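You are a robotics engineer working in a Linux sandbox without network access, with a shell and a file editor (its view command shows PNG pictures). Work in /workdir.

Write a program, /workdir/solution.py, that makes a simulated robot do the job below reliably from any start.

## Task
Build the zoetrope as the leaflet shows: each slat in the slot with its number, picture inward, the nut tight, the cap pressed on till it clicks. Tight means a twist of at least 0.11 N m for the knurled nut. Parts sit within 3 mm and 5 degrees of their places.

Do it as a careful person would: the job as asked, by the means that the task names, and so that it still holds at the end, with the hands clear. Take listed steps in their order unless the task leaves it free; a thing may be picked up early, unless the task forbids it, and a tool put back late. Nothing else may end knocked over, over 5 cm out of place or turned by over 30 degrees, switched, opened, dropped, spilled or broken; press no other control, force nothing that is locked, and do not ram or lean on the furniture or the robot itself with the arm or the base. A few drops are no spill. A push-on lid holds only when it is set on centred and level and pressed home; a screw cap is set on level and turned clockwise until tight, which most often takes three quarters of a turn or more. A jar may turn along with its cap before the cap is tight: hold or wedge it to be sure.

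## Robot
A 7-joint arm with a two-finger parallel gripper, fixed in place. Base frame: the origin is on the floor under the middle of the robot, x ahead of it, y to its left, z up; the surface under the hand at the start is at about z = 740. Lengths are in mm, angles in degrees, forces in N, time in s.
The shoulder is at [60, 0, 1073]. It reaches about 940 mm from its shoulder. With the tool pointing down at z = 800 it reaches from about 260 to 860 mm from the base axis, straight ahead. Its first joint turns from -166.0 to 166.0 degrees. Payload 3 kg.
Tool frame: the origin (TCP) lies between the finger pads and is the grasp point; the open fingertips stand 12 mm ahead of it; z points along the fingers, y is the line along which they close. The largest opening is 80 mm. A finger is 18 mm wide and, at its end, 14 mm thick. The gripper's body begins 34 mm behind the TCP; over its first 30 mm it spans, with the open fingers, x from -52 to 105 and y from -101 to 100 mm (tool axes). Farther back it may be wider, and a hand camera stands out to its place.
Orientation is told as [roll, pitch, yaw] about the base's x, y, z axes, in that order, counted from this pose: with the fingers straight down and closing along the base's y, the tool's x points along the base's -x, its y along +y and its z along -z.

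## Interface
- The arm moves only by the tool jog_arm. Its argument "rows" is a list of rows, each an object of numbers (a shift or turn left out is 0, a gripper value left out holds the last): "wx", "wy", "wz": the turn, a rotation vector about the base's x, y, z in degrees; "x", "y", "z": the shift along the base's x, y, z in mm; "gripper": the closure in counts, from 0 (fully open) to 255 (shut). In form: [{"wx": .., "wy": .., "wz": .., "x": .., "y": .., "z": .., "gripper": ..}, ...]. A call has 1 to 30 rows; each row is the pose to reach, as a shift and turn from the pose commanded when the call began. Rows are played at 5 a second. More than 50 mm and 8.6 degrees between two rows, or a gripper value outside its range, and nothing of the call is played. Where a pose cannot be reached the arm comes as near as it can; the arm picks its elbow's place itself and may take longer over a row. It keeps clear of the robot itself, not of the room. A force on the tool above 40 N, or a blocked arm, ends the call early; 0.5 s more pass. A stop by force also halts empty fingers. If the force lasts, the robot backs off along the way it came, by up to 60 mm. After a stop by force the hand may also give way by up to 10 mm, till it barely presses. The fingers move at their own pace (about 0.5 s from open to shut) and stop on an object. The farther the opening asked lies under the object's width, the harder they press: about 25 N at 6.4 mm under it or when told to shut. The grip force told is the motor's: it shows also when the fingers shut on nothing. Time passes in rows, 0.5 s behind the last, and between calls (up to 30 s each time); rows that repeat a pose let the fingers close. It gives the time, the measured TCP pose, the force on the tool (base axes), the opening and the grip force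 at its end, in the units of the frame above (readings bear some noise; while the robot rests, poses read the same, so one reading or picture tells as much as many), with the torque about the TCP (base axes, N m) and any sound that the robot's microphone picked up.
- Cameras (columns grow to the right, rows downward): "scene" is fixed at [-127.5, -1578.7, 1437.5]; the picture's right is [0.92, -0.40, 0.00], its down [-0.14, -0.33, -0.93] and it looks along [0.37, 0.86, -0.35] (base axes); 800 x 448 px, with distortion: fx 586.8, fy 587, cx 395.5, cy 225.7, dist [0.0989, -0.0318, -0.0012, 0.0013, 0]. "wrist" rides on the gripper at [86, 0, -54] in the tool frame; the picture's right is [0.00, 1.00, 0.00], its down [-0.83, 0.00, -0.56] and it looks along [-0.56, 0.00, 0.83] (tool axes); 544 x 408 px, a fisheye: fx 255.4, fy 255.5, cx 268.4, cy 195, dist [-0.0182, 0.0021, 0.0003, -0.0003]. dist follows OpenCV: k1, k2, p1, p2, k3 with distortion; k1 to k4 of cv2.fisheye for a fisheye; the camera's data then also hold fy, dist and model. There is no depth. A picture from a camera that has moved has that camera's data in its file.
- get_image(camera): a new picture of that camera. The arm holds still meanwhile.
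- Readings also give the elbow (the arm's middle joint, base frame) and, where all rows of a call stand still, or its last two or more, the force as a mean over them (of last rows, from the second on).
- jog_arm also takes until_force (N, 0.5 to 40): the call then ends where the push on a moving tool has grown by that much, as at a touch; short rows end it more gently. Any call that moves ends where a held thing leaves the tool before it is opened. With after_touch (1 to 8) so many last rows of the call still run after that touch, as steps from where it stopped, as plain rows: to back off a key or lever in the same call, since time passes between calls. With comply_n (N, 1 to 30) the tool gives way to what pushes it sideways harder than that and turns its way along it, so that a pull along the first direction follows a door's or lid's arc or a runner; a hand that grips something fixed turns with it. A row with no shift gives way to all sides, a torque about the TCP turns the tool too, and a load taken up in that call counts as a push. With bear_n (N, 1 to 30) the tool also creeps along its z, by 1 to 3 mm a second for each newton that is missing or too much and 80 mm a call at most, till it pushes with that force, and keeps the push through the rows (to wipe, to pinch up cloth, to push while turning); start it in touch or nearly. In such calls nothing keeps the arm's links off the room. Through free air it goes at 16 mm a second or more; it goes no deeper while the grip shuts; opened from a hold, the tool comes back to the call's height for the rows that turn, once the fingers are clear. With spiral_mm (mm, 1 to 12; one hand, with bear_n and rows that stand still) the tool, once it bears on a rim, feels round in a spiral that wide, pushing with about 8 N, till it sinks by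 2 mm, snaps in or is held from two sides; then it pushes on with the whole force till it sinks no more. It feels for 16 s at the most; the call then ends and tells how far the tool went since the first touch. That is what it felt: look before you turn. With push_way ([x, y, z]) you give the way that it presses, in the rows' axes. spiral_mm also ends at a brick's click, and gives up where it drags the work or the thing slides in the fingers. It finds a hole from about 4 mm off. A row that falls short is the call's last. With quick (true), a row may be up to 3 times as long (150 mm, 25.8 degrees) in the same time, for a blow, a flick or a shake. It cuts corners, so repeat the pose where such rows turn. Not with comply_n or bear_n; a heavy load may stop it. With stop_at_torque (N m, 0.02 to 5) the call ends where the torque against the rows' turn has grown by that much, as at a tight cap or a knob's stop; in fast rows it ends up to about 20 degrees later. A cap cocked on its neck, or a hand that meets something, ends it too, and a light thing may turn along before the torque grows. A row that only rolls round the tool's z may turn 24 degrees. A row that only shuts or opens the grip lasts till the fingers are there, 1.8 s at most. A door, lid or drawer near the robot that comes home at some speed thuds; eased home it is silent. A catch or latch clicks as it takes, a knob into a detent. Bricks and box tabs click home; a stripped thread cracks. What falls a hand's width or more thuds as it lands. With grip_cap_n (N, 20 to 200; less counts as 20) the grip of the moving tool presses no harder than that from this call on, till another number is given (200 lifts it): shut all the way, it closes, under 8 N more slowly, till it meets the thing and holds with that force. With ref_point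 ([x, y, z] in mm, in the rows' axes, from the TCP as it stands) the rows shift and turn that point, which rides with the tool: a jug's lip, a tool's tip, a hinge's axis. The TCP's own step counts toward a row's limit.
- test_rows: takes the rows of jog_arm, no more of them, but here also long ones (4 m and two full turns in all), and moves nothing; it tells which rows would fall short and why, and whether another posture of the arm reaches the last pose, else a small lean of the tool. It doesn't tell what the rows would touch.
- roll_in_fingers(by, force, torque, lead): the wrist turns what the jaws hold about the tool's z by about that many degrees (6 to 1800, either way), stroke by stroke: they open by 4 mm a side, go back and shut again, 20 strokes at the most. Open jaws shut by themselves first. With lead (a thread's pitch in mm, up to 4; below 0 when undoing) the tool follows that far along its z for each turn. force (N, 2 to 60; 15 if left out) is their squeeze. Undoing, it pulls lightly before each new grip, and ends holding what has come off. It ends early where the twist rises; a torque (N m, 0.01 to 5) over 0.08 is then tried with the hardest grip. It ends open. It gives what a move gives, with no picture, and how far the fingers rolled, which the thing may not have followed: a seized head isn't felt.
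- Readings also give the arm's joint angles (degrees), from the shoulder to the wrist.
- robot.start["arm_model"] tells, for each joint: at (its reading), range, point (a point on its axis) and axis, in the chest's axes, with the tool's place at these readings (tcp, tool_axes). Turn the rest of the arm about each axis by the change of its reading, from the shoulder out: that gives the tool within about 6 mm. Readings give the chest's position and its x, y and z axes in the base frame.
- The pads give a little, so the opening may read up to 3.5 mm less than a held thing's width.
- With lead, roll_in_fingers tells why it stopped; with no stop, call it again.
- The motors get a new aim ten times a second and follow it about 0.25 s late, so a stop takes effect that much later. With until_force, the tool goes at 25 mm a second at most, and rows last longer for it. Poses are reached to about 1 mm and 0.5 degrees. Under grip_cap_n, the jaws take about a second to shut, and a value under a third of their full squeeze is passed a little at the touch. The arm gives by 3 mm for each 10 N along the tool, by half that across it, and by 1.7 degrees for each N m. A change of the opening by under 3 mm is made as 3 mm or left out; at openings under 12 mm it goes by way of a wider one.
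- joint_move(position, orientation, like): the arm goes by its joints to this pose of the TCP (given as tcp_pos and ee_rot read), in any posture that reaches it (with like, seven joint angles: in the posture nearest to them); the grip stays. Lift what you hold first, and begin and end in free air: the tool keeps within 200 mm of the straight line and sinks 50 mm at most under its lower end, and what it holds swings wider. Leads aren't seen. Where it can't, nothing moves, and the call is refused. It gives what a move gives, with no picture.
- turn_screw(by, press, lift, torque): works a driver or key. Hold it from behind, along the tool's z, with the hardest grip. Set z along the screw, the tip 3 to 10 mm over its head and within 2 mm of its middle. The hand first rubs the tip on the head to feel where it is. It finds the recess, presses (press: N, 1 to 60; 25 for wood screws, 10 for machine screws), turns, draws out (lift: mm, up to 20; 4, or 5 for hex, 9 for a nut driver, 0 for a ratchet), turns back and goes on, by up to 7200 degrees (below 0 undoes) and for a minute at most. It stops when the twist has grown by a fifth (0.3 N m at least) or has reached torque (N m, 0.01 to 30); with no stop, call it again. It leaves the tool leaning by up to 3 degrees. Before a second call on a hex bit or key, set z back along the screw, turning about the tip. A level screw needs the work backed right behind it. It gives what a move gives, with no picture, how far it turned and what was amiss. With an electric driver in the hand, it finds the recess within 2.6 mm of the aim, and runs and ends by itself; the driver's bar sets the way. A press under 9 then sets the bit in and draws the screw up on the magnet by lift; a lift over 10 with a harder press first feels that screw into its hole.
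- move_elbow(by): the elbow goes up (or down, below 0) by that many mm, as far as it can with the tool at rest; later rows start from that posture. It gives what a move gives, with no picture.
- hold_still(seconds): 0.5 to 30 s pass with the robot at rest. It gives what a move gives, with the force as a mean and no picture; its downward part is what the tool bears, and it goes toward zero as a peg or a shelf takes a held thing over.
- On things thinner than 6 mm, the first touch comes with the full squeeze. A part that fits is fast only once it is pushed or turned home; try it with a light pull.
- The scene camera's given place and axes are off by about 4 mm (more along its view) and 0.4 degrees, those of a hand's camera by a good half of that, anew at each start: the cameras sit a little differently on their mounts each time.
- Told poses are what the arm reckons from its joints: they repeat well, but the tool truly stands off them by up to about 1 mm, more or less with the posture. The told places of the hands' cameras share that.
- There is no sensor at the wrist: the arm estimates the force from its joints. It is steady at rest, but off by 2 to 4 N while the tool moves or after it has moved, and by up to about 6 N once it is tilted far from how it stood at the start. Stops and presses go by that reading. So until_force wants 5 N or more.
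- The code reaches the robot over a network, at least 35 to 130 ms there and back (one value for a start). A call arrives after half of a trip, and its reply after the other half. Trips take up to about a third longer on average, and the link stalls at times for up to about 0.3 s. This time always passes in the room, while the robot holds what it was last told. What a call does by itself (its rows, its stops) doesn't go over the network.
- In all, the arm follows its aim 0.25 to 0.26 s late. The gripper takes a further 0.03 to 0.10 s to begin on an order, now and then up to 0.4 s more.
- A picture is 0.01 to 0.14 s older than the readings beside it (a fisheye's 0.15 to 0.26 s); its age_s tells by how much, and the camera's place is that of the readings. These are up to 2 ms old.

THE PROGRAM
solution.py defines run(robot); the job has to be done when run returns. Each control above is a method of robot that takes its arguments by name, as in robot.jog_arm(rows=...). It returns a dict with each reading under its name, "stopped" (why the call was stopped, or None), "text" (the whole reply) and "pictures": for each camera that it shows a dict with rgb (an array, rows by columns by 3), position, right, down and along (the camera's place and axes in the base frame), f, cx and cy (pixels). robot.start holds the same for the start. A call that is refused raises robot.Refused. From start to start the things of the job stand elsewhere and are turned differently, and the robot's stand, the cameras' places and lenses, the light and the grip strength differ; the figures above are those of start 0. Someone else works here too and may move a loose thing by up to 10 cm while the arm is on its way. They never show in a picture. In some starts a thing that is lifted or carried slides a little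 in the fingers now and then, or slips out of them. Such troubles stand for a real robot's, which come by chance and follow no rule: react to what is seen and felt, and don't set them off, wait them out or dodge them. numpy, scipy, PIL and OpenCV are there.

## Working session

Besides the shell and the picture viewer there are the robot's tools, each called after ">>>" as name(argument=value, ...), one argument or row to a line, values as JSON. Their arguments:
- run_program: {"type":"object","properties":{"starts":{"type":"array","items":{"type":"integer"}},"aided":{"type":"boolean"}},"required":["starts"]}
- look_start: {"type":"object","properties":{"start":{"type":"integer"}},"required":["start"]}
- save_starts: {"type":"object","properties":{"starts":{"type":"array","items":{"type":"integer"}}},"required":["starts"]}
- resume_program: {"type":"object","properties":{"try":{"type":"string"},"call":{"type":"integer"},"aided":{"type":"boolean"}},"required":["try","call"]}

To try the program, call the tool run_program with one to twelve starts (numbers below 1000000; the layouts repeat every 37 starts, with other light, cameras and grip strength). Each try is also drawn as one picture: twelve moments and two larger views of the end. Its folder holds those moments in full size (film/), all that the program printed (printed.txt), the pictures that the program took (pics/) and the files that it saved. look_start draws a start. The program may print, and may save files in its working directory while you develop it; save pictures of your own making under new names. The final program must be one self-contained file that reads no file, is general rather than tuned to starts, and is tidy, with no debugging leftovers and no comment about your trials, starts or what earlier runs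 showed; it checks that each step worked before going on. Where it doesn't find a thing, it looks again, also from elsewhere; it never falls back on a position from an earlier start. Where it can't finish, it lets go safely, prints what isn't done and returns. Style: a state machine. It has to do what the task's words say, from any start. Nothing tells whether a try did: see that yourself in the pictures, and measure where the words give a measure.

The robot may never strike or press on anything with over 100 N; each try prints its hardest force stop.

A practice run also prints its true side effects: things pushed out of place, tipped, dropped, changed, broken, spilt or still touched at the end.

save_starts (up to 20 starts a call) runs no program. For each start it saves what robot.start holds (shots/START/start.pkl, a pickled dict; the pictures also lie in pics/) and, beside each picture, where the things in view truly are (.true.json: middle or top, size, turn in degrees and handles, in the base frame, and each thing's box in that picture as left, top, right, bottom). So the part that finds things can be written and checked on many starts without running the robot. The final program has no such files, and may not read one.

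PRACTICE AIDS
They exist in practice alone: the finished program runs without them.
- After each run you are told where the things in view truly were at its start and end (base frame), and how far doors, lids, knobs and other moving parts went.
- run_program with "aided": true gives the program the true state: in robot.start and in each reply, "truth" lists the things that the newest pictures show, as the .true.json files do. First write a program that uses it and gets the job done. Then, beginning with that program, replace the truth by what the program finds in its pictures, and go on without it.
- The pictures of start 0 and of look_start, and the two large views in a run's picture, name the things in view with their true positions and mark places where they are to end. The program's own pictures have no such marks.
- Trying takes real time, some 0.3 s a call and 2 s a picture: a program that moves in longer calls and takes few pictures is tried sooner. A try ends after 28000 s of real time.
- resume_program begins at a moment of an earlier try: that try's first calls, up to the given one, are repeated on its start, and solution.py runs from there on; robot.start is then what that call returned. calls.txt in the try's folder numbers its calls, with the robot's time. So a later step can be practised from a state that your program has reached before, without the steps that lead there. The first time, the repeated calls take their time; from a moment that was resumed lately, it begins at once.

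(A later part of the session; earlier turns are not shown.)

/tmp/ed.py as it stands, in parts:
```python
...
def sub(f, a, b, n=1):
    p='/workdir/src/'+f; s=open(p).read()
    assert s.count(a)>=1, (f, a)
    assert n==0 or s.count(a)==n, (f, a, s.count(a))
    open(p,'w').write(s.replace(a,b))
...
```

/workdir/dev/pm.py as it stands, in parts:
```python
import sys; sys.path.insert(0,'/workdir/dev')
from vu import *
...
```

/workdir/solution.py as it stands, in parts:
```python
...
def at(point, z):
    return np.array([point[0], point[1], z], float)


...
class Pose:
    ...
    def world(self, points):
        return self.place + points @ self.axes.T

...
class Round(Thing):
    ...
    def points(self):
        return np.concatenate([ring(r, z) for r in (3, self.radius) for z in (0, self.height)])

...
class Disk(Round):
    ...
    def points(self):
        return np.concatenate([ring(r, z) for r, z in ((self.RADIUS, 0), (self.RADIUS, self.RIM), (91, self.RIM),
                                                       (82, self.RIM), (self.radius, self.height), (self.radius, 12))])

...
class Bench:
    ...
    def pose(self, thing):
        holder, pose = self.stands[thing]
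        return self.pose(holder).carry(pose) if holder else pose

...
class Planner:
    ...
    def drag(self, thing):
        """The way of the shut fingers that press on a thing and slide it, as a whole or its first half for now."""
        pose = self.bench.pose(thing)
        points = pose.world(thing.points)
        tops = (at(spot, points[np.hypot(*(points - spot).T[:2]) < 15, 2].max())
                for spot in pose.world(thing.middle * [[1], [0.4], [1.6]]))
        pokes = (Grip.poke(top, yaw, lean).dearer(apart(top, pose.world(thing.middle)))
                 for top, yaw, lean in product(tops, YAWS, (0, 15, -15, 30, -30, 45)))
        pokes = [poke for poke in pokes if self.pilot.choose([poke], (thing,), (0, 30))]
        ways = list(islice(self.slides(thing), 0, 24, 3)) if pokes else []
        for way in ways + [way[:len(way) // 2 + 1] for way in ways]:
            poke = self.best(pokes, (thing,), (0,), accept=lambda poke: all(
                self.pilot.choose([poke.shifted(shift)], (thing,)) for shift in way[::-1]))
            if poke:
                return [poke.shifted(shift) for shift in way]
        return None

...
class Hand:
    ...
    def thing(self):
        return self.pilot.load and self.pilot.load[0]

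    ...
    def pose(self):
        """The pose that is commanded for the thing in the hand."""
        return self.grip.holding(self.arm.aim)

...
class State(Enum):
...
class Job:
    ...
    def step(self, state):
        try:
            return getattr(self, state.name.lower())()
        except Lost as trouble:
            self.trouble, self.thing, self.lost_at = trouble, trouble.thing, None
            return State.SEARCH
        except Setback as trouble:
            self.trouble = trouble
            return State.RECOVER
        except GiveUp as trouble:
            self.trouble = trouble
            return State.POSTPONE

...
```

```bash
cd /workdir && cat src/85_hand.py src/10_head.py; cat build.sh dev/rec.py dev/sm.sh dev/lg.sh
```

```text
# ---------------------------------------------------------------- holding and letting go

# Where to try again, along the thing's x and y, when it lands on a rim. The second try is sure to land on it.
HOLE_SEARCH = [(0, 0), (4.5, 0), (1.3, 0), (-1.3, 0), (0, 1.3), (0, -1.3), (2.6, 0), (-2.6, 0)]
SLOT_SEARCH = [(0, 0), (-4.5, 0), (0, 1.8), (0, -1.8), (1.5, 0), (-1.5, 0)]
# The same for a slat that is held by its edges, which is centred along the slot but may have swung across it.
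CROSS_SEARCH = [(0, 0), (-3.3, 0), (1.1, 0), (-1.1, 0), (2.2, 0), (-2.2, 0), (3.3, 0), (0, 1.5), (0, -1.5)]
# The same for a part that is on the spindle's thin tip already and lands on the shoulder below.
SHOULDER_SEARCH = [(0, 0), (0.8, 0), (-0.8, 0), (0, 0.8), (0, -0.8), (1.1, 1.1), (-1.1, -1.1), (1.1, -1.1), (-1.1, 1.1)]


class Hand:
    """Takes hold of things, feels them into their holes, and lets them go."""

    def __init__(self, arm, bench, pilot):
        self.arm, self.bench, self.pilot = arm, bench, pilot

    @property
    def thing(self):
        return self.pilot.load and self.pilot.load[0]

    @property
    def grip(self):
        return self.pilot.load[1]

    @property
    def pose(self):
        """The pose that is commanded for the thing in the hand."""
        return self.grip.holding(self.arm.aim)

    def holds(self):
        return bool(self.pilot.load) and self.arm.gap > self.grip.width - max(2.5, self.grip.width / 6)

    def check_hold(self):
        if not self.holds():
            raise Setback("the fingers hold nothing")

    def reach_for(self, grip):
        """Goes down to a grip from above it, feeling for anything in the way; the last few mm may be given up."""
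        arm = self.arm
        arm.line(grip.backed(max(20, arm.aim.place[2] - grip.place[2])), grip.opening)
        if arm.feel(grip, 12, step=5):
            short = arm.tool.place[2] - grip.place[2]
            if short > 4:
                raise Setback("the fingers met something on their way down")
            grip = grip.backed(max(0, short) + 1)
        arm.line(grip, rest=1)

    def close_on(self, grip):
        self.reach_for(grip)
        self.arm.fingers(0)
        if not -max(2.5, grip.width / 6) < self.arm.gap - grip.width < 2.5:
            raise Setback(f"the fingers shut to {self.arm.gap:.1f} mm instead of {grip.width:.1f} mm")

    def take(self, thing, pose, grip):
        self.bench.lose(thing)
        self.close_on(grip)
        miss = grip.local(self.arm.tool.place) * [1, 0, 1]
        self.pilot.load = thing, pose.relate(replace(grip, place=grip.world(miss)))

    def draw_out(self):
        self.arm.line(self.arm.aim.backed(24), step=8)
        self.check_hold()

    def bring(self, pose, **pace):
        """Moves what is held straight to a pose."""
        self.arm.line(pose.carry(self.grip), **pace)

    def sink(self, mouth, depth, force):
        """Lowers what is held through a pose; tells how far below that it gets, up to a depth."""
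        self.bring(mouth.raised(self.pose.place[2] - mouth.place[2]), step=3, swing=2, rest=2)
        met = self.arm.feel(mouth.raised(-depth).carry(self.grip), force)
        self.check_hold()
        return mouth.place[2] - self.grip.holding(self.arm.tool).place[2] if met else depth

    def feel_in(self, mouth, depth, enough, force, shifts):
        """Lowers what is held into a slot or onto the spindle; tells whether it went to this depth at the first go.

        Where it lands on the rim, it tries a little to the sides. A thing that has slid down in the fingers lands
        early each time, so a try also counts as in, or is made again, where it sinks by enough more than another.
        """
        tries, sinks = [mouth.shifted(mouth.axes @ [*shift, 0]) for shift in shifts], {}
        while tries:
            over = tries.pop(0)
            sinks[over] = self.sink(over, depth, force)
            if sinks[over] > min(0, *sinks.values()) + enough:
                return list(sinks.values()) == [depth]
            self.arm.lift(15, step=5)
            best = max(sinks, key=sinks.get)
            if sinks[best] > sinks[over] + enough:
                tries.insert(0, best)
        raise Setback(f"the {self.thing.name} does not go in")

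    def unwind(self, angle):
        """Turns the open fingers round the nut till the last joint stands at an angle that leaves room for strokes."""
        arm, by = self.arm, self.arm.joints[6] - angle
        if abs(by) > 30:
            arm.fingers(2 * NUT.radius + 14)
            for _ in range(2):
                arm.line(arm.aim.spun(by / 2), swing=8)

    def wring(self, twist):
        """Turns the nut on, a little with each grip; tells whether that takes such a twist.

        The twist is told by how the reading drops as the fingers open, since the reading itself drifts.
        """
        arm = self.arm
        for _ in range(8):
            arm.fingers(0)
            arm.line(arm.aim.spun(-8), swing=2.5, rest=2)
            arm.settle()
            strained = arm.moment[2]
            arm.fingers(2 * NUT.radius + 14)
            arm.settle()
            if strained - arm.moment[2] > twist:
                return True
        return False

    def release(self, opening, rise, rows=3, step=8.0):
        self.arm.fingers(opening, rows)
        self.pilot.load = None
        self.arm.line(self.arm.aim.backed(rise), step=step)

    def release_slat(self):
        """Opens just enough to let go, so that the fingers keep the slat upright while it settles."""
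        self.release(self.grip.width + 3.5, 24, rows=8, step=6)


"""Builds the zoetrope of the leaflet, guided by the wrist camera and by touch.

Order: column, bearing, disk, collar, nut, cap, slats 1 to 12, hoop.
Lengths are in mm and angles in degrees, in the robot's base frame.
"""
from collections import Counter
from contextlib import nullcontext, suppress
from copy import copy
from dataclasses import dataclass, replace
from enum import Enum, auto
from functools import cached_property, partial
from itertools import islice, product

import cv2
import numpy as np
from scipy.optimize import least_squares, linear_sum_assignment
from scipy.signal import fftconvolve
from scipy.spatial import cKDTree
from scipy.spatial.transform import Rotation


class Setback(Exception):
    """A step did not work out and may be tried again."""


class Lost(Setback):
    """A thing does not show where it was."""

    def __init__(self, thing):
        super().__init__(f"the {thing.name} is not where it was")
        self.thing = thing


class GiveUp(Exception):
    """The job cannot be finished."""


# ---------------------------------------------------------------- geometry

FRONT, SIDE, UP = np.eye(3)
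TOOL_DOWN = np.diag([-1.0, 1.0, -1.0])


def turn(vector):
    return Rotation.from_rotvec(vector, degrees=True).as_matrix()


def turn_between(start, end):
    return Rotation.from_matrix(end @ start.T).as_rotvec(degrees=True)


def angle_between(start, end):
    return float(np.degrees(np.arccos(np.clip(((start * end).sum() - 1) / 2, -1, 1))))


def heading(angle):
    a = np.radians(angle)
    return np.stack([np.cos(a), np.sin(a), np.zeros_like(a, float)], -1)


def bearing_of(vector):
    return float(np.degrees(np.arctan2(vector[1], vector[0])))


def wrap(angle):
    return (angle + 180) % 360 - 180


def unit(vectors):
    return vectors / (np.linalg.norm(vectors, axis=-1, keepdims=True) + 1e-9)


def at(point, z):
    return np.array([point[0], point[1], z], float)


def apart(a, b):
    return float(np.hypot(a[0] - b[0], a[1] - b[1]))


def ring(radius, z, count=None):
    count = count or int(radius) + 6
    return radius * heading(np.arange(count) * 360 / count) + z * UP


def lattice(xs, ys, zs):
    return np.stack(np.meshgrid(xs, ys, zs), -1).reshape(-1, 3).astype(float)


def tool_axes(yaw, lean=0.0, roll=0.0):
    """The tool pointing down; a positive lean raises its camera side."""
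    return Rotation.from_euler("xyz", [roll, lean, yaw], degrees=True).as_matrix() @ TOOL_DOWN


@dataclass(frozen=True, eq=False)
class Pose:
    """A place with three axes, which stand as columns."""
    place: np.ndarray
    axes: np.ndarray

    @property
    def facing(self):
        return bearing_of(self.axes[:, 0])

    @property
    def tilt(self):
        return float(np.degrees(np.arccos(np.clip(self.axes[2, 2], -1, 1))))

    def world(self, points):
        return self.place + points @ self.axes.T

    def local(self, points):
        return (points - self.place) @ self.axes

    def carry(self, other):
        """A pose that is told in this frame, as seen from outside."""
        return replace(other, place=self.world(other.place), axes=self.axes @ other.axes)

    def relate(self, other):
        """A pose as told in this frame."""
        return replace(other, place=self.local(other.place), axes=self.axes.T @ other.axes)

    def shifted(self, by):
        return replace(self, place=self.place + by)

    def raised(self, by):
        return self.shifted(by * UP)

    def backed(self, by):
        """A pose of the tool, drawn upward between the planes of its pads."""
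        return self.shifted(by * unit(UP - self.axes[2, 1] * self.axes[:, 1]))

    def spun(self, by):
        return replace(self, axes=turn(by * UP) @ self.axes)


def upright(place, facing=0.0):
    return Pose(np.array(place, float), turn(facing * UP))


# ---------------------------------------------------------------- the hand

# Boxes in the tool frame, mirrored in y: x from and to, y from and to, z from and to.
HAND = np.array([[-19, 19, 0, 102, -55, -34], [-25, 25, 0, 102, -100, -55], [-31, 31, 0, 104, -158, -100],
                 [-53, 0, 0, 17, -86, -44], [73, 113, 0, 16, -95, -50], [0, 80, 0, 16, -104, -68]], float)
FINGERS = np.array([[-9, 9, 0, 14.5, -5, 12], [-10, 10, 0, 27, -34, -5]], float)
CAMERA = np.array([86, 0, -54.0])


def box_distance(points, boxes):
    outside = np.maximum(np.maximum(boxes[:, 0::2] - points[:, None], points[:, None] - boxes[:, 1::2]), 0)
    return np.sqrt((outside ** 2).sum(-1).min(initial=1e6))


def box_depth(boxes, axes):
    """How far below the TCP the lowest corner of mirrored boxes lies."""
    x, y, z = -axes[2]
    return ((x * boxes[:, :2]).max(1) + abs(y) * boxes[:, 3] + (z * boxes[:, 4:]).max(1)).max()


def cylinder_distance(points, origin, axis, start, end, radius):
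    """The least distance of points from a cylinder that reaches from start to end along an axis."""
    along = (points - origin) @ axis
    off = np.linalg.norm(points - origin - along[:, None] * axis, axis=1)
    return np.hypot(np.maximum(off - radius, 0), along - np.clip(along, start, end)).min(initial=1e3)


@dataclass(frozen=True, eq=False)
class Grip(Pose):
    """A pose of the tool with its opening, the width it will shut on, and how much it is disliked.

    With a true grip a thing can go straight to its place in the zoetrope.
    """
    opening: float = 80.0
    width: float = 0.0
    cost: float = 0.0
    true: bool = False

    @property
    def fingers(self):
        return FINGERS + np.array([0, 0, 1, 1, 0, 0]) * self.opening / 2

    @classmethod
    def poke(cls, point, yaw, lean=0.0):
        """The shut fingers with their lowest edge on a point."""
        axes = tool_axes(yaw, lean)
        return cls(point - axes @ [-9 * np.sign(lean), 0, 12], axes, 0, 0, abs(lean))

    def holding(self, tool):
        """The pose of a thing that the tool holds with this grip, which is told in the thing's frame."""
        axes = tool.axes @ self.axes.T
        return Pose(tool.place - axes @ self.place, axes)

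    def dearer(self, by):
        return replace(self, cost=self.cost + by)

    def over(self, level):
        """The same grip, raised where its fingertips would touch a level."""
        return self.raised(max(0.0, level + 1.2 + box_depth(self.fingers, self.axes) - self.place[2]))


#!/bin/bash
# usage: build.sh [extra dev file...]  -> solution.py
cd /workdir; cat src/*.py "$@" > solution.py; cat src/*.py > dev/sol.py


# ---- dev only
import pickle, time, traceback, builtins, os
np.set_printoptions(precision=1, suppress=True, linewidth=220)
_log = open('log.txt', 'a')
def print(*a, **k):
    builtins.print(*a, **k, file=_log, flush=True)
class Rec:
    count = 0; truth = []; calls = 0; own = 0; budget = 1500; job = None; skip = False
class OutOfBudget(BaseException): pass
class Proxy:
    """Counts calls, logs stops and sounds."""
    def __init__(self, robot): self._r = robot; self.start = robot.start; self.Refused = robot.Refused
    def __getattr__(self, name):
        def call(**k):
            Rec.calls += 1; Rec.own += 1
            if Rec.own > Rec.budget: raise OutOfBudget()
            try: o = getattr(self._r, name)(**k)
            except self._r.Refused as e:
                print('   ! refused', Rec.calls, name, str(e)[:200], {a: np.round(b).tolist() for a, b in k.items() if a != 'rows'}); raise
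            text = o.get('text', '')
            heard = [l for l in text.split('\n') if 'heard' in l]
            if heard or (o.get('stopped') and ('until_force' not in k or 'left' in o['stopped'] or 'limit' in o['stopped'])) or 'hold nothing' in text or 'out of reach' in text:
                print('   !', Rec.calls, name, 't=%.0f' % o['t'], o['tcp_pos'], o['finger_gap'], (o.get('stopped') or '')[:150], [h[-80:] for h in heard], o['wrist_force'][2], 'reach' * ('out of reach' in text))
            return o
        return call
THINGS = (*ORDER, FOOT, LEAFLET, *RACKS)
def key(t): return None if t is None else THINGS.index(t)
def unkey(k): return None if k is None else THINGS[k]
def pack(b):
    return dict(table=b.table, wood=b.wood, free_spots=b.free_spots, away=[key(t) for t in b.away], done=[key(t) for t in b.done], postponed=[key(t) for t in b.postponed],
                stands={key(t): (key(h), h.slots.index(p) if h and p in h.slots else (p.place, p.axes)) for t, (h, p) in b.stands.items()})
def unpack(b, d):
    b.table, b.wood, b.free_spots = d['table'], d['wood'], d['free_spots']
    b.away, b.done = {unkey(k) for k in d['away']}, [unkey(k) for k in d['done']]
    b.postponed = {unkey(k) for k in d.get('postponed', [])}
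    b.stands = {unkey(t): (unkey(h), unkey(h).slots[p] if isinstance(p, int) else Pose(*p)) for t, (h, p) in d['stands'].items()}
def _rec_look(self):
    self.settle()
    o = self.robot.get_image(camera="wrist")
    Rec.truth = o.get('truth', [])
    pic = o['pictures']['wrist']; job = Rec.job; load = job.pilot.load
    pickle.dump(dict(pic=pic, p=self.tool.place, R=self.tool.axes, gap=self.gap, errors=self.errors, truth=Rec.truth, bench=pack(job.bench), call=Rec.calls,
                     load=load and (key(load[0]), load[1].__dict__)), open('p%03d.pkl' % Rec.count, 'wb'))
    Rec.count += 1
    if load and Rec.truth:
        thing, grip = load; pose = grip.holding(self.tool); mid = pose.world(thing.box[0, 5] / 2 * UP)
        t = min(tr(thing.name.split()[0]), key=lambda t: np.linalg.norm(t['centre'] - mid), default=None)
        if t:
            off = (t['centre'] - mid) @ self.tool.axes
            if abs(off).max() > 4.5 or t.get('tilt', 0) > 2: print('   HAND', thing.name, 'p', Rec.count - 1, 'off', off, 'tilt', t.get('tilt'), 'gap', self.gap)
    return View(Shot(pic, self.tool, self.gap), self.errors)
Arm.look = _rec_look
def tr(name):
    return [t for t in Rec.truth if name in t['name']]
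def dump_state(job):
    load = job.pilot.load
    pickle.dump(dict(bench=pack(job.bench), errors=job.arm.errors, thing=key(job.thing), load=load and (key(load[0]), load[1].__dict__), lost_at=job.lost_at,
                     aim=(job.arm.aim.place, job.arm.aim.axes), dragged=[job.dragged[r] for r in RACKS], upright=job.slats_upright), open('state_%04d.pkl' % Rec.calls, 'wb'))
def resume(robot, run, call):
    d = pickle.load(open('/workdir/runs/%s/state_%04d.pkl' % (run, call), 'rb'))
    first = pickle.load(open('/workdir/runs/%s/start.pkl' % run, 'rb'))
    p = Proxy(robot); p.start = {**first, **{k: v for k, v in robot.start.items() if k != 'arm_model'}}
    job = Rec.job = Job(p); unpack(job.bench, d['bench']); job.arm.errors = d['errors']; job.thing = unkey(d['thing']); job.lost_at = d['lost_at']
    job.pilot.load = d['load'] and (unkey(d['load'][0]), Grip(**d['load'][1])); job.arm.aim = Pose(*d['aim']); job.dragged = dict(zip(RACKS, d['dragged'])); job.slats_upright = d.get('upright', False)
    Rec.calls = call; pickle.dump(first, open('start.pkl', 'wb'))
    return job
def fresh(robot):
    pickle.dump({k: v for k, v in robot.start.items() if k not in ('pictures', 'truth')}, open('start.pkl', 'wb'))
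    Rec.job = Job(Proxy(robot))
    return Rec.job
_step = Job.step
def step(self, state):
    dump_state(self)
    if state in (State.RECOVER, State.SEARCH, State.GIVE_UP, State.POSTPONE): print('  TROUBLE', self.trouble)
    if state is not State.CHOOSE: print('%s %s t=%.0f p=%d c=%d' % (state.name, self.thing and self.thing.name, self.arm.reply['t'], Rec.count, Rec.calls))
    t0 = time.process_time()
    r = _step(self, state)
    if time.process_time() - t0 > 6: print('   slow', state.name, round(time.process_time() - t0))
    return r
Job.step = step
_sink = Hand.sink
def sink(self, mouth, depth, force):
    r = _sink(self, mouth, depth, force)
    if r != depth: print('   sink %.1f of %.1f' % (r, depth), mouth.place, self.arm.reply['wrist_force'])
    return r
Hand.sink = sink
_ml = Job.measure_leans
def ml(self):
    r = _ml(self); print('   leans', np.array(list(r[0].values())), 'p', Rec.count)
    if HOOP in self.bench.done:
        fit = fit_outline(r[1], HOOP.outline, self.bench.home(HOOP).raised(2), TILTING, 7)
        print('   hoop', fit.pose.place - self.bench.home(HOOP).place, 'tilt %.1f share %.2f' % (fit.pose.tilt, fit.share()))
    return r
Job.measure_leans = ml
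_take = Hand.take
def take(self, thing, pose, grip):
    if grip.axes[2, 2] > -0.999 or grip.cost > 15: print('   grip', thing.name, 'tilt %.0f cost %.0f w %.0f' % (180 - grip.tilt, grip.cost, grip.width), grip.true)
    return _take(self, thing, pose, grip)
Hand.take = take
def versus(thing, pose):
    mid = pose.world(thing.middle); t = min(tr(thing.name.split()[0]), key=lambda t: np.linalg.norm(t['centre'] - mid), default=None)
    return '%s tilt %.0f' % (mid.round(), pose.tilt) + (' true tilt %s err %s' % (t.get('tilt'), (mid - t['centre']).round()) if t else '')
_best = Hunt.best
def best(self, guesses, seeds, *a):
    r = _best(self, guesses, seeds, *a); print('   hunt p%d' % Rec.count, ' '.join('%.2f' % v[0] for v in r), versus(self.thing, r[0][1])); return r
Hunt.best = best
_ef = Bench.enter_fallen
def ef(self, thing, pose):
    _ef(self, thing, pose); print('   FOUND', thing.name, self.holder(thing) and self.holder(thing).name, versus(thing, self.pose(thing)))
Bench.enter_fallen = ef
_mh = Scout.measure_held
def mh(self, *a_, **k):
    thing, a = self.pilot.load; _mh(self, *a_, **k); b = self.pilot.load[1]; tool = self.arm.tool
    print('   held', (b.holding(tool).place - a.holding(tool).place) @ tool.axes, 'turn %.1f' % angle_between(a.axes, b.axes), versus(thing, b.holding(tool)))
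Scout.measure_held = mh
_gu = Job.give_up
def gu(self):
    # dev: go on past a slat that is lost, to see more of the job
    if Rec.skip and self.thing in SLATS and self.thing not in self.bench.done and not self.hand.thing and self.count('skip') < 4:
        print('   SKIP', self.thing.name, [(t['centre'], t['yaw'], t['tilt']) for t in tr('slat') if t.get('tilt', 0) > 5])
        self.bench.done.append(self.thing); self.bench.away.add(self.thing); return State.CHOOSE
    return _gu(self)
Job.give_up = gu
def guarded(f):
    try: f()
    except OutOfBudget: print('OUT OF BUDGET')
    except Exception: print(traceback.format_exc())
    print('END calls', Rec.calls, 'done', len(Rec.job.bench.done))
def run(robot):
    guarded(fresh(robot).run)
_wr = Hand.wring
def wr(self, twist):
    seen = []; _settle = self.arm.settle
    def settle(*a): _settle(*a); seen.append(round(float(self.arm.moment[2]), 2))
    self.arm.settle = settle
    try: r = _wr(self, twist)
    finally: del self.arm.settle
    print('   twist', r, seen, 'grip', self.arm.reply['grasp_force']); return r
Hand.wring = wr
_cf = Hunt.confirm
def cf(self, guess):
    r = _cf(self, guess); print('   confirm %.2f' % r[0], versus(self.thing, r[1])); return r
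Hunt.confirm = cf
_fs = Planner.free_spot
def fs(self, thing, grip):
    r = _fs(self, thing, grip)
    if r: print('   down at', r.place.round(), 'tool tilt %.0f thing tilt %.0f' % (180 - r.tilt, grip.holding(r).tilt))
    return r
Planner.free_spot = fs
#!/bin/bash
# one line per start of a run
for d in /workdir/runs/$1_start*; do f=$d/log.txt
echo "$(basename $d): $(grep -c TROUBLE $f) troubles, $(grep -c '^STRAIGHTEN' $f) straighten, $(grep -c '^INSPECT' $f) inspect, t=$(grep -o ' t=[0-9]*' $f | tail -1 | cut -d= -f2), $(grep 'END calls' $f) | $(grep -h 'Stopped\|Built\|BUDGET\|Traceback' $f | cut -c1-150) | $(grep '   hoop' $f | tail -1) | maxlean $(grep leans $f | tail -1 | sed 's/.*\[//; s/\].*//' | tr -s ' ' '\n' | tr -d '-' | sort -g | tail -1)"
done
#!/bin/bash
# short view of a run's logs
for d in /workdir/runs/$1_start${2:-*}; do echo "== $(basename $d)"; grep -v '^FETCH\|^SEAT_SLAT\|^THREAD\|^TIGHTEN\|^PRESS\|^SURVEY\|^STRAIGHTEN\|slow \|heard: snap\|rose to the torque\|sink 1[78]\.. of 24\|sink [678]\.. of 12\|^RECOVER\|^SEAT_HOOP\|^INSPECT\|   grip \|twist\|HAND\|leans' $d/log.txt | sed 's/; the commanded pose is now the measured one//' | uniq | cut -c1-${3:-170}; grep leans $d/log.txt | tail -1; done
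```

```bash
cd /workdir && cat > /tmp/e.py <<'EOF'
import sys; sys.path.insert(0,'/workdir/dev')
from ed import *
sub('80_plan', '''        tops = (at(spot, points[np.hypot(*(points - spot).T[:2]) < 15, 2].max())
                for spot in pose.world(thing.middle * [[1], [0.4], [1.6]]))
''', '''        spots = pose.world(thing.middle * [[1], [0.4], [1.6]])
        heights = [points[np.hypot(*(points - spot).T[:2]) < 15, 2] for spot in spots]
        tops = [at(spot, zs.max()) for spot, zs in zip(spots, heights) if len(zs)]
''')
sub('90_job', '''        except Setback as trouble:
            self.trouble = trouble
            return State.RECOVER
''', '''        except (Setback, ValueError) as trouble:
            self.trouble = trouble
            return State.RECOVER
''')
EOF
python3 /tmp/e.py && ./build.sh dev/rec.py && python3 -c "import ast;ast.parse(open('solution.py').read())"; cat src/78_scout.py
```

```text
# ---------------------------------------------------------------- looking for things

# Turn from the azimuth, height above the bench, lean, and shift outward and to the left.
CALIBRATION_POSES = [(-90, 250, 0, 0, 0), (-90, 165, 0, 30, -30), (0, 165, 0, 0, 50), (0, 190, 25, 75, -40),
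                     (90, 165, 0, -30, -30), (90, 250, 0, 0, 60), (180, 165, 0, 0, 0), (90, 190, 22, 0, 60)]


class Scout:
    """Takes pictures, and enters what they show in the bench's model."""

    def __init__(self, arm, bench, pilot):
        self.arm, self.bench, self.pilot = arm, bench, pilot
        self.just_found = set()

    def look_from(self, poses, close=False):
        """Views from these poses or from as near as the arm gets; only close ones may be taken down among things."""
        views = []
        for pose in poses:
            roomy = close and self.pilot.choose([Grip(pose.place + by * UP, pose.axes, cost=by) for by in (0, 30, 60)],
                                                least=12)
            pose = roomy or self.pilot.aloft(pose)
            if pose is None:
                continue
            with suppress(Setback):
                self.pilot.travel(Grip(pose.place, pose.axes))
                views.append(self.arm.look())
        if not views:
            raise Setback("there is no place to look from")
        return views

    def look_over(self, place, height, spins=(-90, 0, 90, 180), aside=70, close=False):
        """Views of a place from above and a little aside, with the hand turned in several ways."""
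        yaws = self.arm.chain.azimuth(place) + np.array(spins)
        over = at(place, self.bench.table + height)
        return self.look_from((Pose(over - aside * heading(yaw), tool_axes(yaw)) for yaw in yaws), close)

    def look_round(self, thing, pose):
        """Views of a thing from five sides, from as near as suits its size, and steeply if it lies in the drum."""
        bench, middle, small = self.bench, pose.world(thing.middle), thing in STACK
        aside = 0 if small else -25 if thing in SLATS and bench.ground(middle)[2] > bench.table else 70
        return self.look_over(middle, middle[2] - bench.table + (50 if small else 150), (-110, -40, 30, 100, 170),
                              aside, small)

    def sweep(self, reach, azimuths, lean):
        azimuths = np.unique(np.clip(azimuths, -105, 105))
        if abs(azimuths[-1] - self.arm.joints[0]) < abs(azimuths[0] - self.arm.joints[0]):
            azimuths = azimuths[::-1]
        return self.look_from(Pose(self.arm.chain.polar(reach, azimuth, self.bench.table + 320),
                                   tool_axes(azimuth, lean)) for azimuth in azimuths)

    def sweep_near(self, shift=0.0):
        return self.sweep(400, np.arange(-105, 106, 35) + shift, 0)

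    def sweep_far(self, shift=0.0):
        return self.sweep(660, self.arm.chain.azimuth(self.bench.place(FOOT)) + np.arange(-66, 67, 22) + shift, 20)

    def plan(self, views, centre, height, half, step):
        return Plan(views, at(centre, self.bench.table + height), half, step, self.bench.wood)

    def calibrate_on_disk(self):
        bench, disk = self.bench, self.bench.place(DISK)
        frame = upright(disk, self.arm.chain.azimuth(disk))
        views = self.look_from(frame.carry(Pose(np.array([out, left, height]), tool_axes(spin, lean)))
                               for spin, height, lean, out, left in CALIBRATION_POSES)
        errors, table, left_over = calibrate([view.shot for view in views], disk, bench.table)
        if left_over > 0.5:
            raise Setback("the pictures of the disk do not agree")
        self.arm.errors, bench.table = errors, table
        return [View(view.shot, errors) for view in views]

    def survey(self, shift):
        """Looks over the whole bench, sets the camera right, and finds the kit."""
        arm, bench = self.arm, self.bench
        views = self.sweep_near(shift)
        spots = spot_disk(self.plan(views, arm.chain.shoulder, Disk.FLOOR, 850, 4))
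        if not spots:
            raise Setback("the disk does not show")
        bench.enter(DISK, upright(at(spots[0], bench.table)))
        bench.wood = wood_tone(views, bench.pose(DISK))
        near = self.calibrate_on_disk()
        views = [View(view.shot, arm.errors) for view in views]
        if not (self.find_disk(near, spots[0], 30) and self.find_foot(views, arm.chain.shoulder, 850)):
            raise Setback("the disk or the foot does not show")
        self.chart(views + self.sweep_far(shift / 2))

    def chart(self, views):
        bench, foot = self.bench, self.bench.place(FOOT)
        if not (self.find_foot(views, foot, 110) and self.find_hoop(views, foot, 700)):
            raise Setback("the foot or the hoop does not show")
        facing = bearing_of(bench.place(HOOP) - bench.place(DISK)) + 90
        facing += 180 * (heading(facing) @ (self.arm.chain.shoulder - foot) < 0)
        leaflets = spot_leaflet(self.plan(views, foot, 0, 800, 4), facing)
        if not leaflets or not self.find_racks(views, facing):
            raise Setback("the leaflet or a rack does not show")
        bench.enter(LEAFLET, leaflets[0])
        low, high = (self.plan(views, foot, height, 750, 3) for height in (10, 30))
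        for part in (COLUMN, BEARING, COLLAR, NUT, CAP):
            self.pick_out(part, views, high if part is COLUMN else low, 0.25)
        bench.mark_extent()

    def accept(self, thing, fits, least, points=12):
        """Enters the best of some fits, if enough of its outline lies on edges."""
        best = max(fits, key=lambda fit: fit.share(points), default=None)
        if best is None or best.share(points) < least:
            return False
        self.bench.enter(thing, upright(best.pose.place, best.pose.facing))
        return True

    def fit_disk(self, views, centre, half, spread):
        """The first fit of the disk near a place whose lines and hues agree with the views; None if there is none."""
        bench, filled = self.bench, self.bench.filled(DISK)
        floor = at(centre, (bench.home(DISK).place[2] if DISK in bench.done else bench.table) + Disk.FLOOR)
        for spot in [floor] + spot_disk(Plan(views, floor, half + 80, 2.0)):
            for facing in (bench.pose(DISK).facing, slot_one(views, spot)):
                fit = fit_outline(views, partial(DISK.outline, filled=filled), upright(spot - Disk.FLOOR * UP, facing),
                                  spread, 7, lines=True)
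                if fit.share(30) > 0.6 and sectors_agree(views, fit.pose, filled):
                    return fit
        return None

    def find_disk(self, views, centre, half):
        return self.accept(DISK, filter(None, [self.fit_disk(views, centre, half, TURNING)]), 0)

    def fit_standing(self, thing, views, guesses, reach):
        return [fit_outline(views, thing.outline, upright(at(guess, self.bench.table)), SLIDING, reach)
                for guess in guesses]

    def find_foot(self, views, centre, half):
        guesses = spot_round(self.plan(views, centre, Foot.EDGE, half + Foot.RADIUS, 3), "green", 0, Foot.RADIUS, 0.4)
        return self.accept(FOOT, self.fit_standing(FOOT, views, guesses, 7), 0.4, 30)

    def find_hoop(self, views, centre, half):
        plan = self.plan(views, centre, Hoop.HEIGHT, half + Hoop.SKIRT, 3)
        guesses = spot_round(plan, "red", Hoop.INNER, Hoop.SKIRT + 8, 0.3)
        return self.accept(HOOP, self.fit_standing(HOOP, views, guesses, 7), 0.3, 40)

    def fit_racks(self, views, centre, half, facing, filled):
        plan = self.plan(views, centre, Rack.FLOOR + Slat.HEIGHT - 5, half + 220, 3)
        return [fit_outline(views, posed(Slat.head, *filled), guess.raised(self.bench.table - guess.place[2]),
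                            TURNING / 1.5, 5) for guess in spot_racks(plan, facing, filled)]

    def find_racks(self, views, facing):
        """Finds both full racks, and numbers their slats by the hues of the balls."""
        bench = self.bench
        fits = sorted(self.fit_racks(views, bench.place(FOOT), 380, facing, Rack.slots), key=Fit.share)[-2:]
        colours = np.array([ball_colour(views, fit.pose.carry(slot)) for fit in fits for slot in Rack.slots])
        errors = hue_error(colours[:, None], Slat.HUES)
        slots, numbers = linear_sum_assignment(errors ** 2)
        if len(fits) < 2 or errors[slots, numbers].max() > 25:
            return False
        for rack, fit in zip(RACKS, fits):
            self.accept(rack, [fit], 0)
        for (rack, slot), index in zip(product(RACKS, Rack.slots), numbers):
            bench.put(SLATS[index], rack, slot)
        return True

    def pick_out(self, part, views, plan, least):
        """Finds a small part that stands on the bench, by its tint and then by its outline."""
        bench = self.bench
        depth, side, _ = np.moveaxis(bench.pose(LEAFLET).local(plan.grid), -1, 0)
        masked = (depth < 0) & (abs(side) < Leaflet.WIDTH / 2)
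        masked |= plan.within(bench.place(DISK), Disk.RADIUS * (DISK not in bench.done))
        masked |= plan.within(bench.place(HOOP), Hoop.SKIRT + 4) & ~plan.within(bench.place(HOOP), Hoop.INNER - 4)
        for other in STACK:
            if other is not part and bench.knows(other):
                masked |= plan.within(bench.place(other), other.radius)
        guesses = spot_round(plan, part.tint, part.hole, part.radius, 0.2, masked)
        return self.accept(part, self.fit_standing(part, views, guesses, 5), least)

    def find(self, thing, views, centre, half):
        """Finds a thing that stands by itself, within this distance of a place."""
        if thing in RACKS:
            fits = self.fit_racks(views, centre, half, self.bench.pose(thing).facing, self.bench.filled(thing))
            return self.accept(thing, [fit for fit in fits if self.holds_its_slats(thing, views, fit.pose)], 0.4)
        finder = {DISK: self.find_disk, FOOT: self.find_foot, HOOP: self.find_hoop}.get(thing)
        if finder:
            return finder(views, centre, half)
        far = half > 60
        plan = self.plan(views, centre, thing.height - 4, half + 2 * thing.radius, 3 if far else 1.5)
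        return self.pick_out(thing, views, plan, 0.35 if far else 0.5)

    def holds_its_slats(self, rack, views, pose):
        return np.median([hue_error(ball_colour(views, pose.carry(slot)), slat.hue)
                          for slat, slot in zip(self.bench.slats_in(rack), self.bench.filled(rack))]) < 25

    def check(self, thing, view, half=30):
        """Measures a thing anew from close by; one that a search has just found may fail to show in one view."""
        stands = self.find(thing, [view], self.bench.place(thing), half)
        if stands and thing.stances:
            stands = fit_stance([view], thing, self.bench.place(thing)).pose.tilt < 1
        if not stands and thing not in self.just_found:
            raise Lost(thing)

    def check_spindle(self, view):
        self.check(DISK if DISK in self.bench.done else FOOT, view, 20)

    def check_drum(self, view):
        """Sees by the heads of its slats that the full drum stands where it stood."""
        drum = self.bench.pose(DISK)
        fit = fit_outline([view], posed(Slat.head, *DISK.slots), drum, TURNING, 5)
        if (fit.share(30) < 0.3 or apart(fit.pose.place, drum.place) > 6) and DISK not in self.just_found:
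            raise Lost(DISK)

    def face_slat(self, slat, grip):
        """A view of a slat in its rack, of its front if that can be had, with the hand turned much as for this grip."""
        pose, solids = self.bench.pose(slat), self.bench.solids((slat, self.bench.holder(slat)))
        ball, stands = pose.world(Slat.HEIGHT / 2 * UP), []
        for yaw, front, rise in product((60, 90, 120, -60, -90, -120), (90, 60, -90), (135, 165, 195, 225)):
            stand = pose.carry(Grip(np.array([front, 0, rise]), tool_axes(yaw), grip.opening))
            sight = stand.world(CAMERA) - ball
            hidden = cylinder_distance(solids, ball, unit(sight), 30, np.linalg.norm(sight), 0) < 12
            if abs(unit(sight) @ pose.axes[:, 0]) > 0.3:
                turned = angle_between(stand.axes, grip.axes)
                stands.append(stand.dearer(rise / 10 - front / 6 + turned / 10 + 99 * hidden))
        stand = self.pilot.choose(stands)
        if stand is None:
            raise Setback(f"there is no place from which to look at {slat.name}")
        self.pilot.travel(stand)
        return self.arm.look()

    def check_slat(self, slat, view):
        """Measures a slat in its rack anew, and the rack as long as it holds enough slats; tells the slat's pose."""
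        bench = self.bench
        rack, slot = bench.stands[slat]
        row = fit_outline([view], posed(Slat.head, *bench.filled(rack)), bench.pose(rack),
                          TURNING * [0.5, 0.5, 1, 1, 1, 0.15], 7)
        own = fit_outline([view], Slat.head, row.pose.carry(slot), np.array([0.5, 0.5, 0.01, 0.01, 2, 0.3]), 4)
        from_behind = own.pose.local(view.origin)[0] < 0
        if own.share() > 0.5 and (from_behind or hue_error(ball_colour([view], own.pose), slat.hue) < 25):
            if len(bench.filled(rack)) > 3:
                self.accept(rack, [row], 0)
            return upright(own.pose.place, own.pose.facing)
        if slat in self.just_found:
            return bench.pose(slat)
        raise Lost(slat)

    def is_home(self, part, views):
        """Whether a part shows at its place on the spindle, in views from close above that."""
        home = self.bench.home(part)
        if part is DISK:
            facing = slot_one(views, home.world(Disk.FLOOR * UP))
            fit = fit_outline(views, DISK.outline, home.spun(facing), TURNING, 5, lines=True)
        else:
            fit = fit_outline(views, part.outline, home, SLIDING / 4, 3)
        return fit.share(60 * len(views)) > 0.5 and apart(fit.pose.place, home.place) < 2.5

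    def measure_held(self, spin, least=0.0):
        """Corrects the grip on a slat by how it shows over bare bench, if its foot has slid or swung this far."""
        slat, grip = self.pilot.load
        view, = self.look_over(self.bench.free_spots[self.bench.clearances().argmax()], 0, (spin,))
        tool, outline = view.shot.tool, posed(slat.close_up, grip.holding(upright(0 * UP)))
        tries = [(0, 16)] if grip.true else product((0, 8, -8, 16, -16, 24, -24), (5, 12))
        fit = max((fit_outline([view], outline, tool.carry(Pose(0 * UP, turn(swing * SIDE))), BETWEEN_PADS, reach)
                   for swing, reach in tries), key=Fit.share)
        seen = grip.holding(fit.pose)
        if fit.share() > 0.5 and np.linalg.norm(seen.place - grip.holding(tool).place) > least:
            self.pilot.load = slat, seen.relate(replace(grip, place=tool.place, axes=tool.axes))

    def measure_hoop(self, view):
        """Corrects the grip by how the hoop shows in the hand, where its far side may droop or rise."""
        grip, tool = self.pilot.load[1], self.arm.aim
        guesses = (grip.holding(tool.carry(Pose(0 * UP, turn(droop * FRONT)))) for droop in (0, 1.5, -1.5, 3, -3))
        fit = max((fit_outline([view], HOOP.outline, guess, TILTING, 7) for guess in guesses), key=Fit.share)
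        if fit.share(40) < 0.3:
            raise Setback("the hoop does not show in the hand")
        self.pilot.load = HOOP, fit.pose.relate(replace(grip, place=tool.place, axes=tool.axes))

    def search(self, thing, lost_at):
        """Looks for a thing near where it was lost, then from higher up, and then all over the bench.

        If it shows clearly nowhere, it may be half hidden at the place that looked most like it.
        """
        bench, views, misses = self.bench, [], []
        centre = bench.place(thing if thing in bench.stands else FOOT) if lost_at is None else lost_at
        self.just_found.add(thing)
        may_be_home = thing is bench.next and thing in STACK and thing.slides and apart(centre, bench.place(FOOT)) < 60
        if may_be_home and self.is_home(thing, self.look_over(bench.place(FOOT), 185, aside=0)):
            bench.mount(thing)
            return
        for look, half in ((partial(self.look_over, centre, 230), 170), (partial(self.look_over, centre, 330), 380),
                           (self.sweep_near, 700), (self.sweep_far, 900)):
            with suppress(Setback):
                views += look()
                if (self.find_standing(thing, views, centre, half)
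                        or self.find_fallen(thing, views, centre, half, misses)):
                    return
        trust, pose = max(misses, key=lambda miss: miss[0], default=(0, None))
        if trust < 0.38:
            raise GiveUp(f"the {thing.name} is not to be found")
        bench.enter_fallen(thing, pose)

    def find_standing(self, thing, views, centre, half):
        """Finds a thing upright on the bench.

        For a slat it only looks where its rack is, and for a small part where that may be.
        """
        bench = self.bench
        if thing not in SLATS:
            return self.find(thing, views, centre, half) and not thing.stances
        if bench.knows(thing) and bench.holder(thing):
            self.find(bench.holder(thing), views, bench.place(bench.holder(thing)), 110)
        return False

    def find_fallen(self, thing, views, centre, half, misses):
        """Finds a thing that lies in any way; the likeliest poses are looked at again from all round.

        Those that do not stand up to that are added to the misses, and are less likely from then on.
        """
        bench = self.bench
        if thing not in ORDER or (thing is DISK and DISK in bench.done):
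            return False
        if thing is DISK:
            fit = self.fit_disk(views, centre, half, 3 * FREE)
            if fit:
                bench.enter_fallen(DISK, fit.pose)
            return bool(fit)

        def promise(verdict):
            trust, pose = verdict
            return trust * 0.6 ** sum(apart(pose.world(thing.middle), miss.world(thing.middle)) < 25
                                      for _, miss in misses)

        hunt = Hunt(thing, views, bench)
        guesses = [bench.home(thing), *([bench.pose(thing)] if thing in bench.stands else [])]
        verdicts = hunt.best(guesses, hunt.seeds(centre, half, self.arm.chain.shoulder))
        for _ in range(2):
            verdict = max(verdicts, key=promise)
            if promise(verdict) < 0.17:
                break
            misses.append((0, verdict[1]))
            with suppress(Setback):
                trust, pose = Hunt(thing, self.look_round(thing, verdict[1]), bench).confirm(verdict[1])
                if trust > 0.5:
                    bench.enter_fallen(thing, pose)
                    return True
                if trust > 0.38:
                    misses[-1] = trust, pose
        return False
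```

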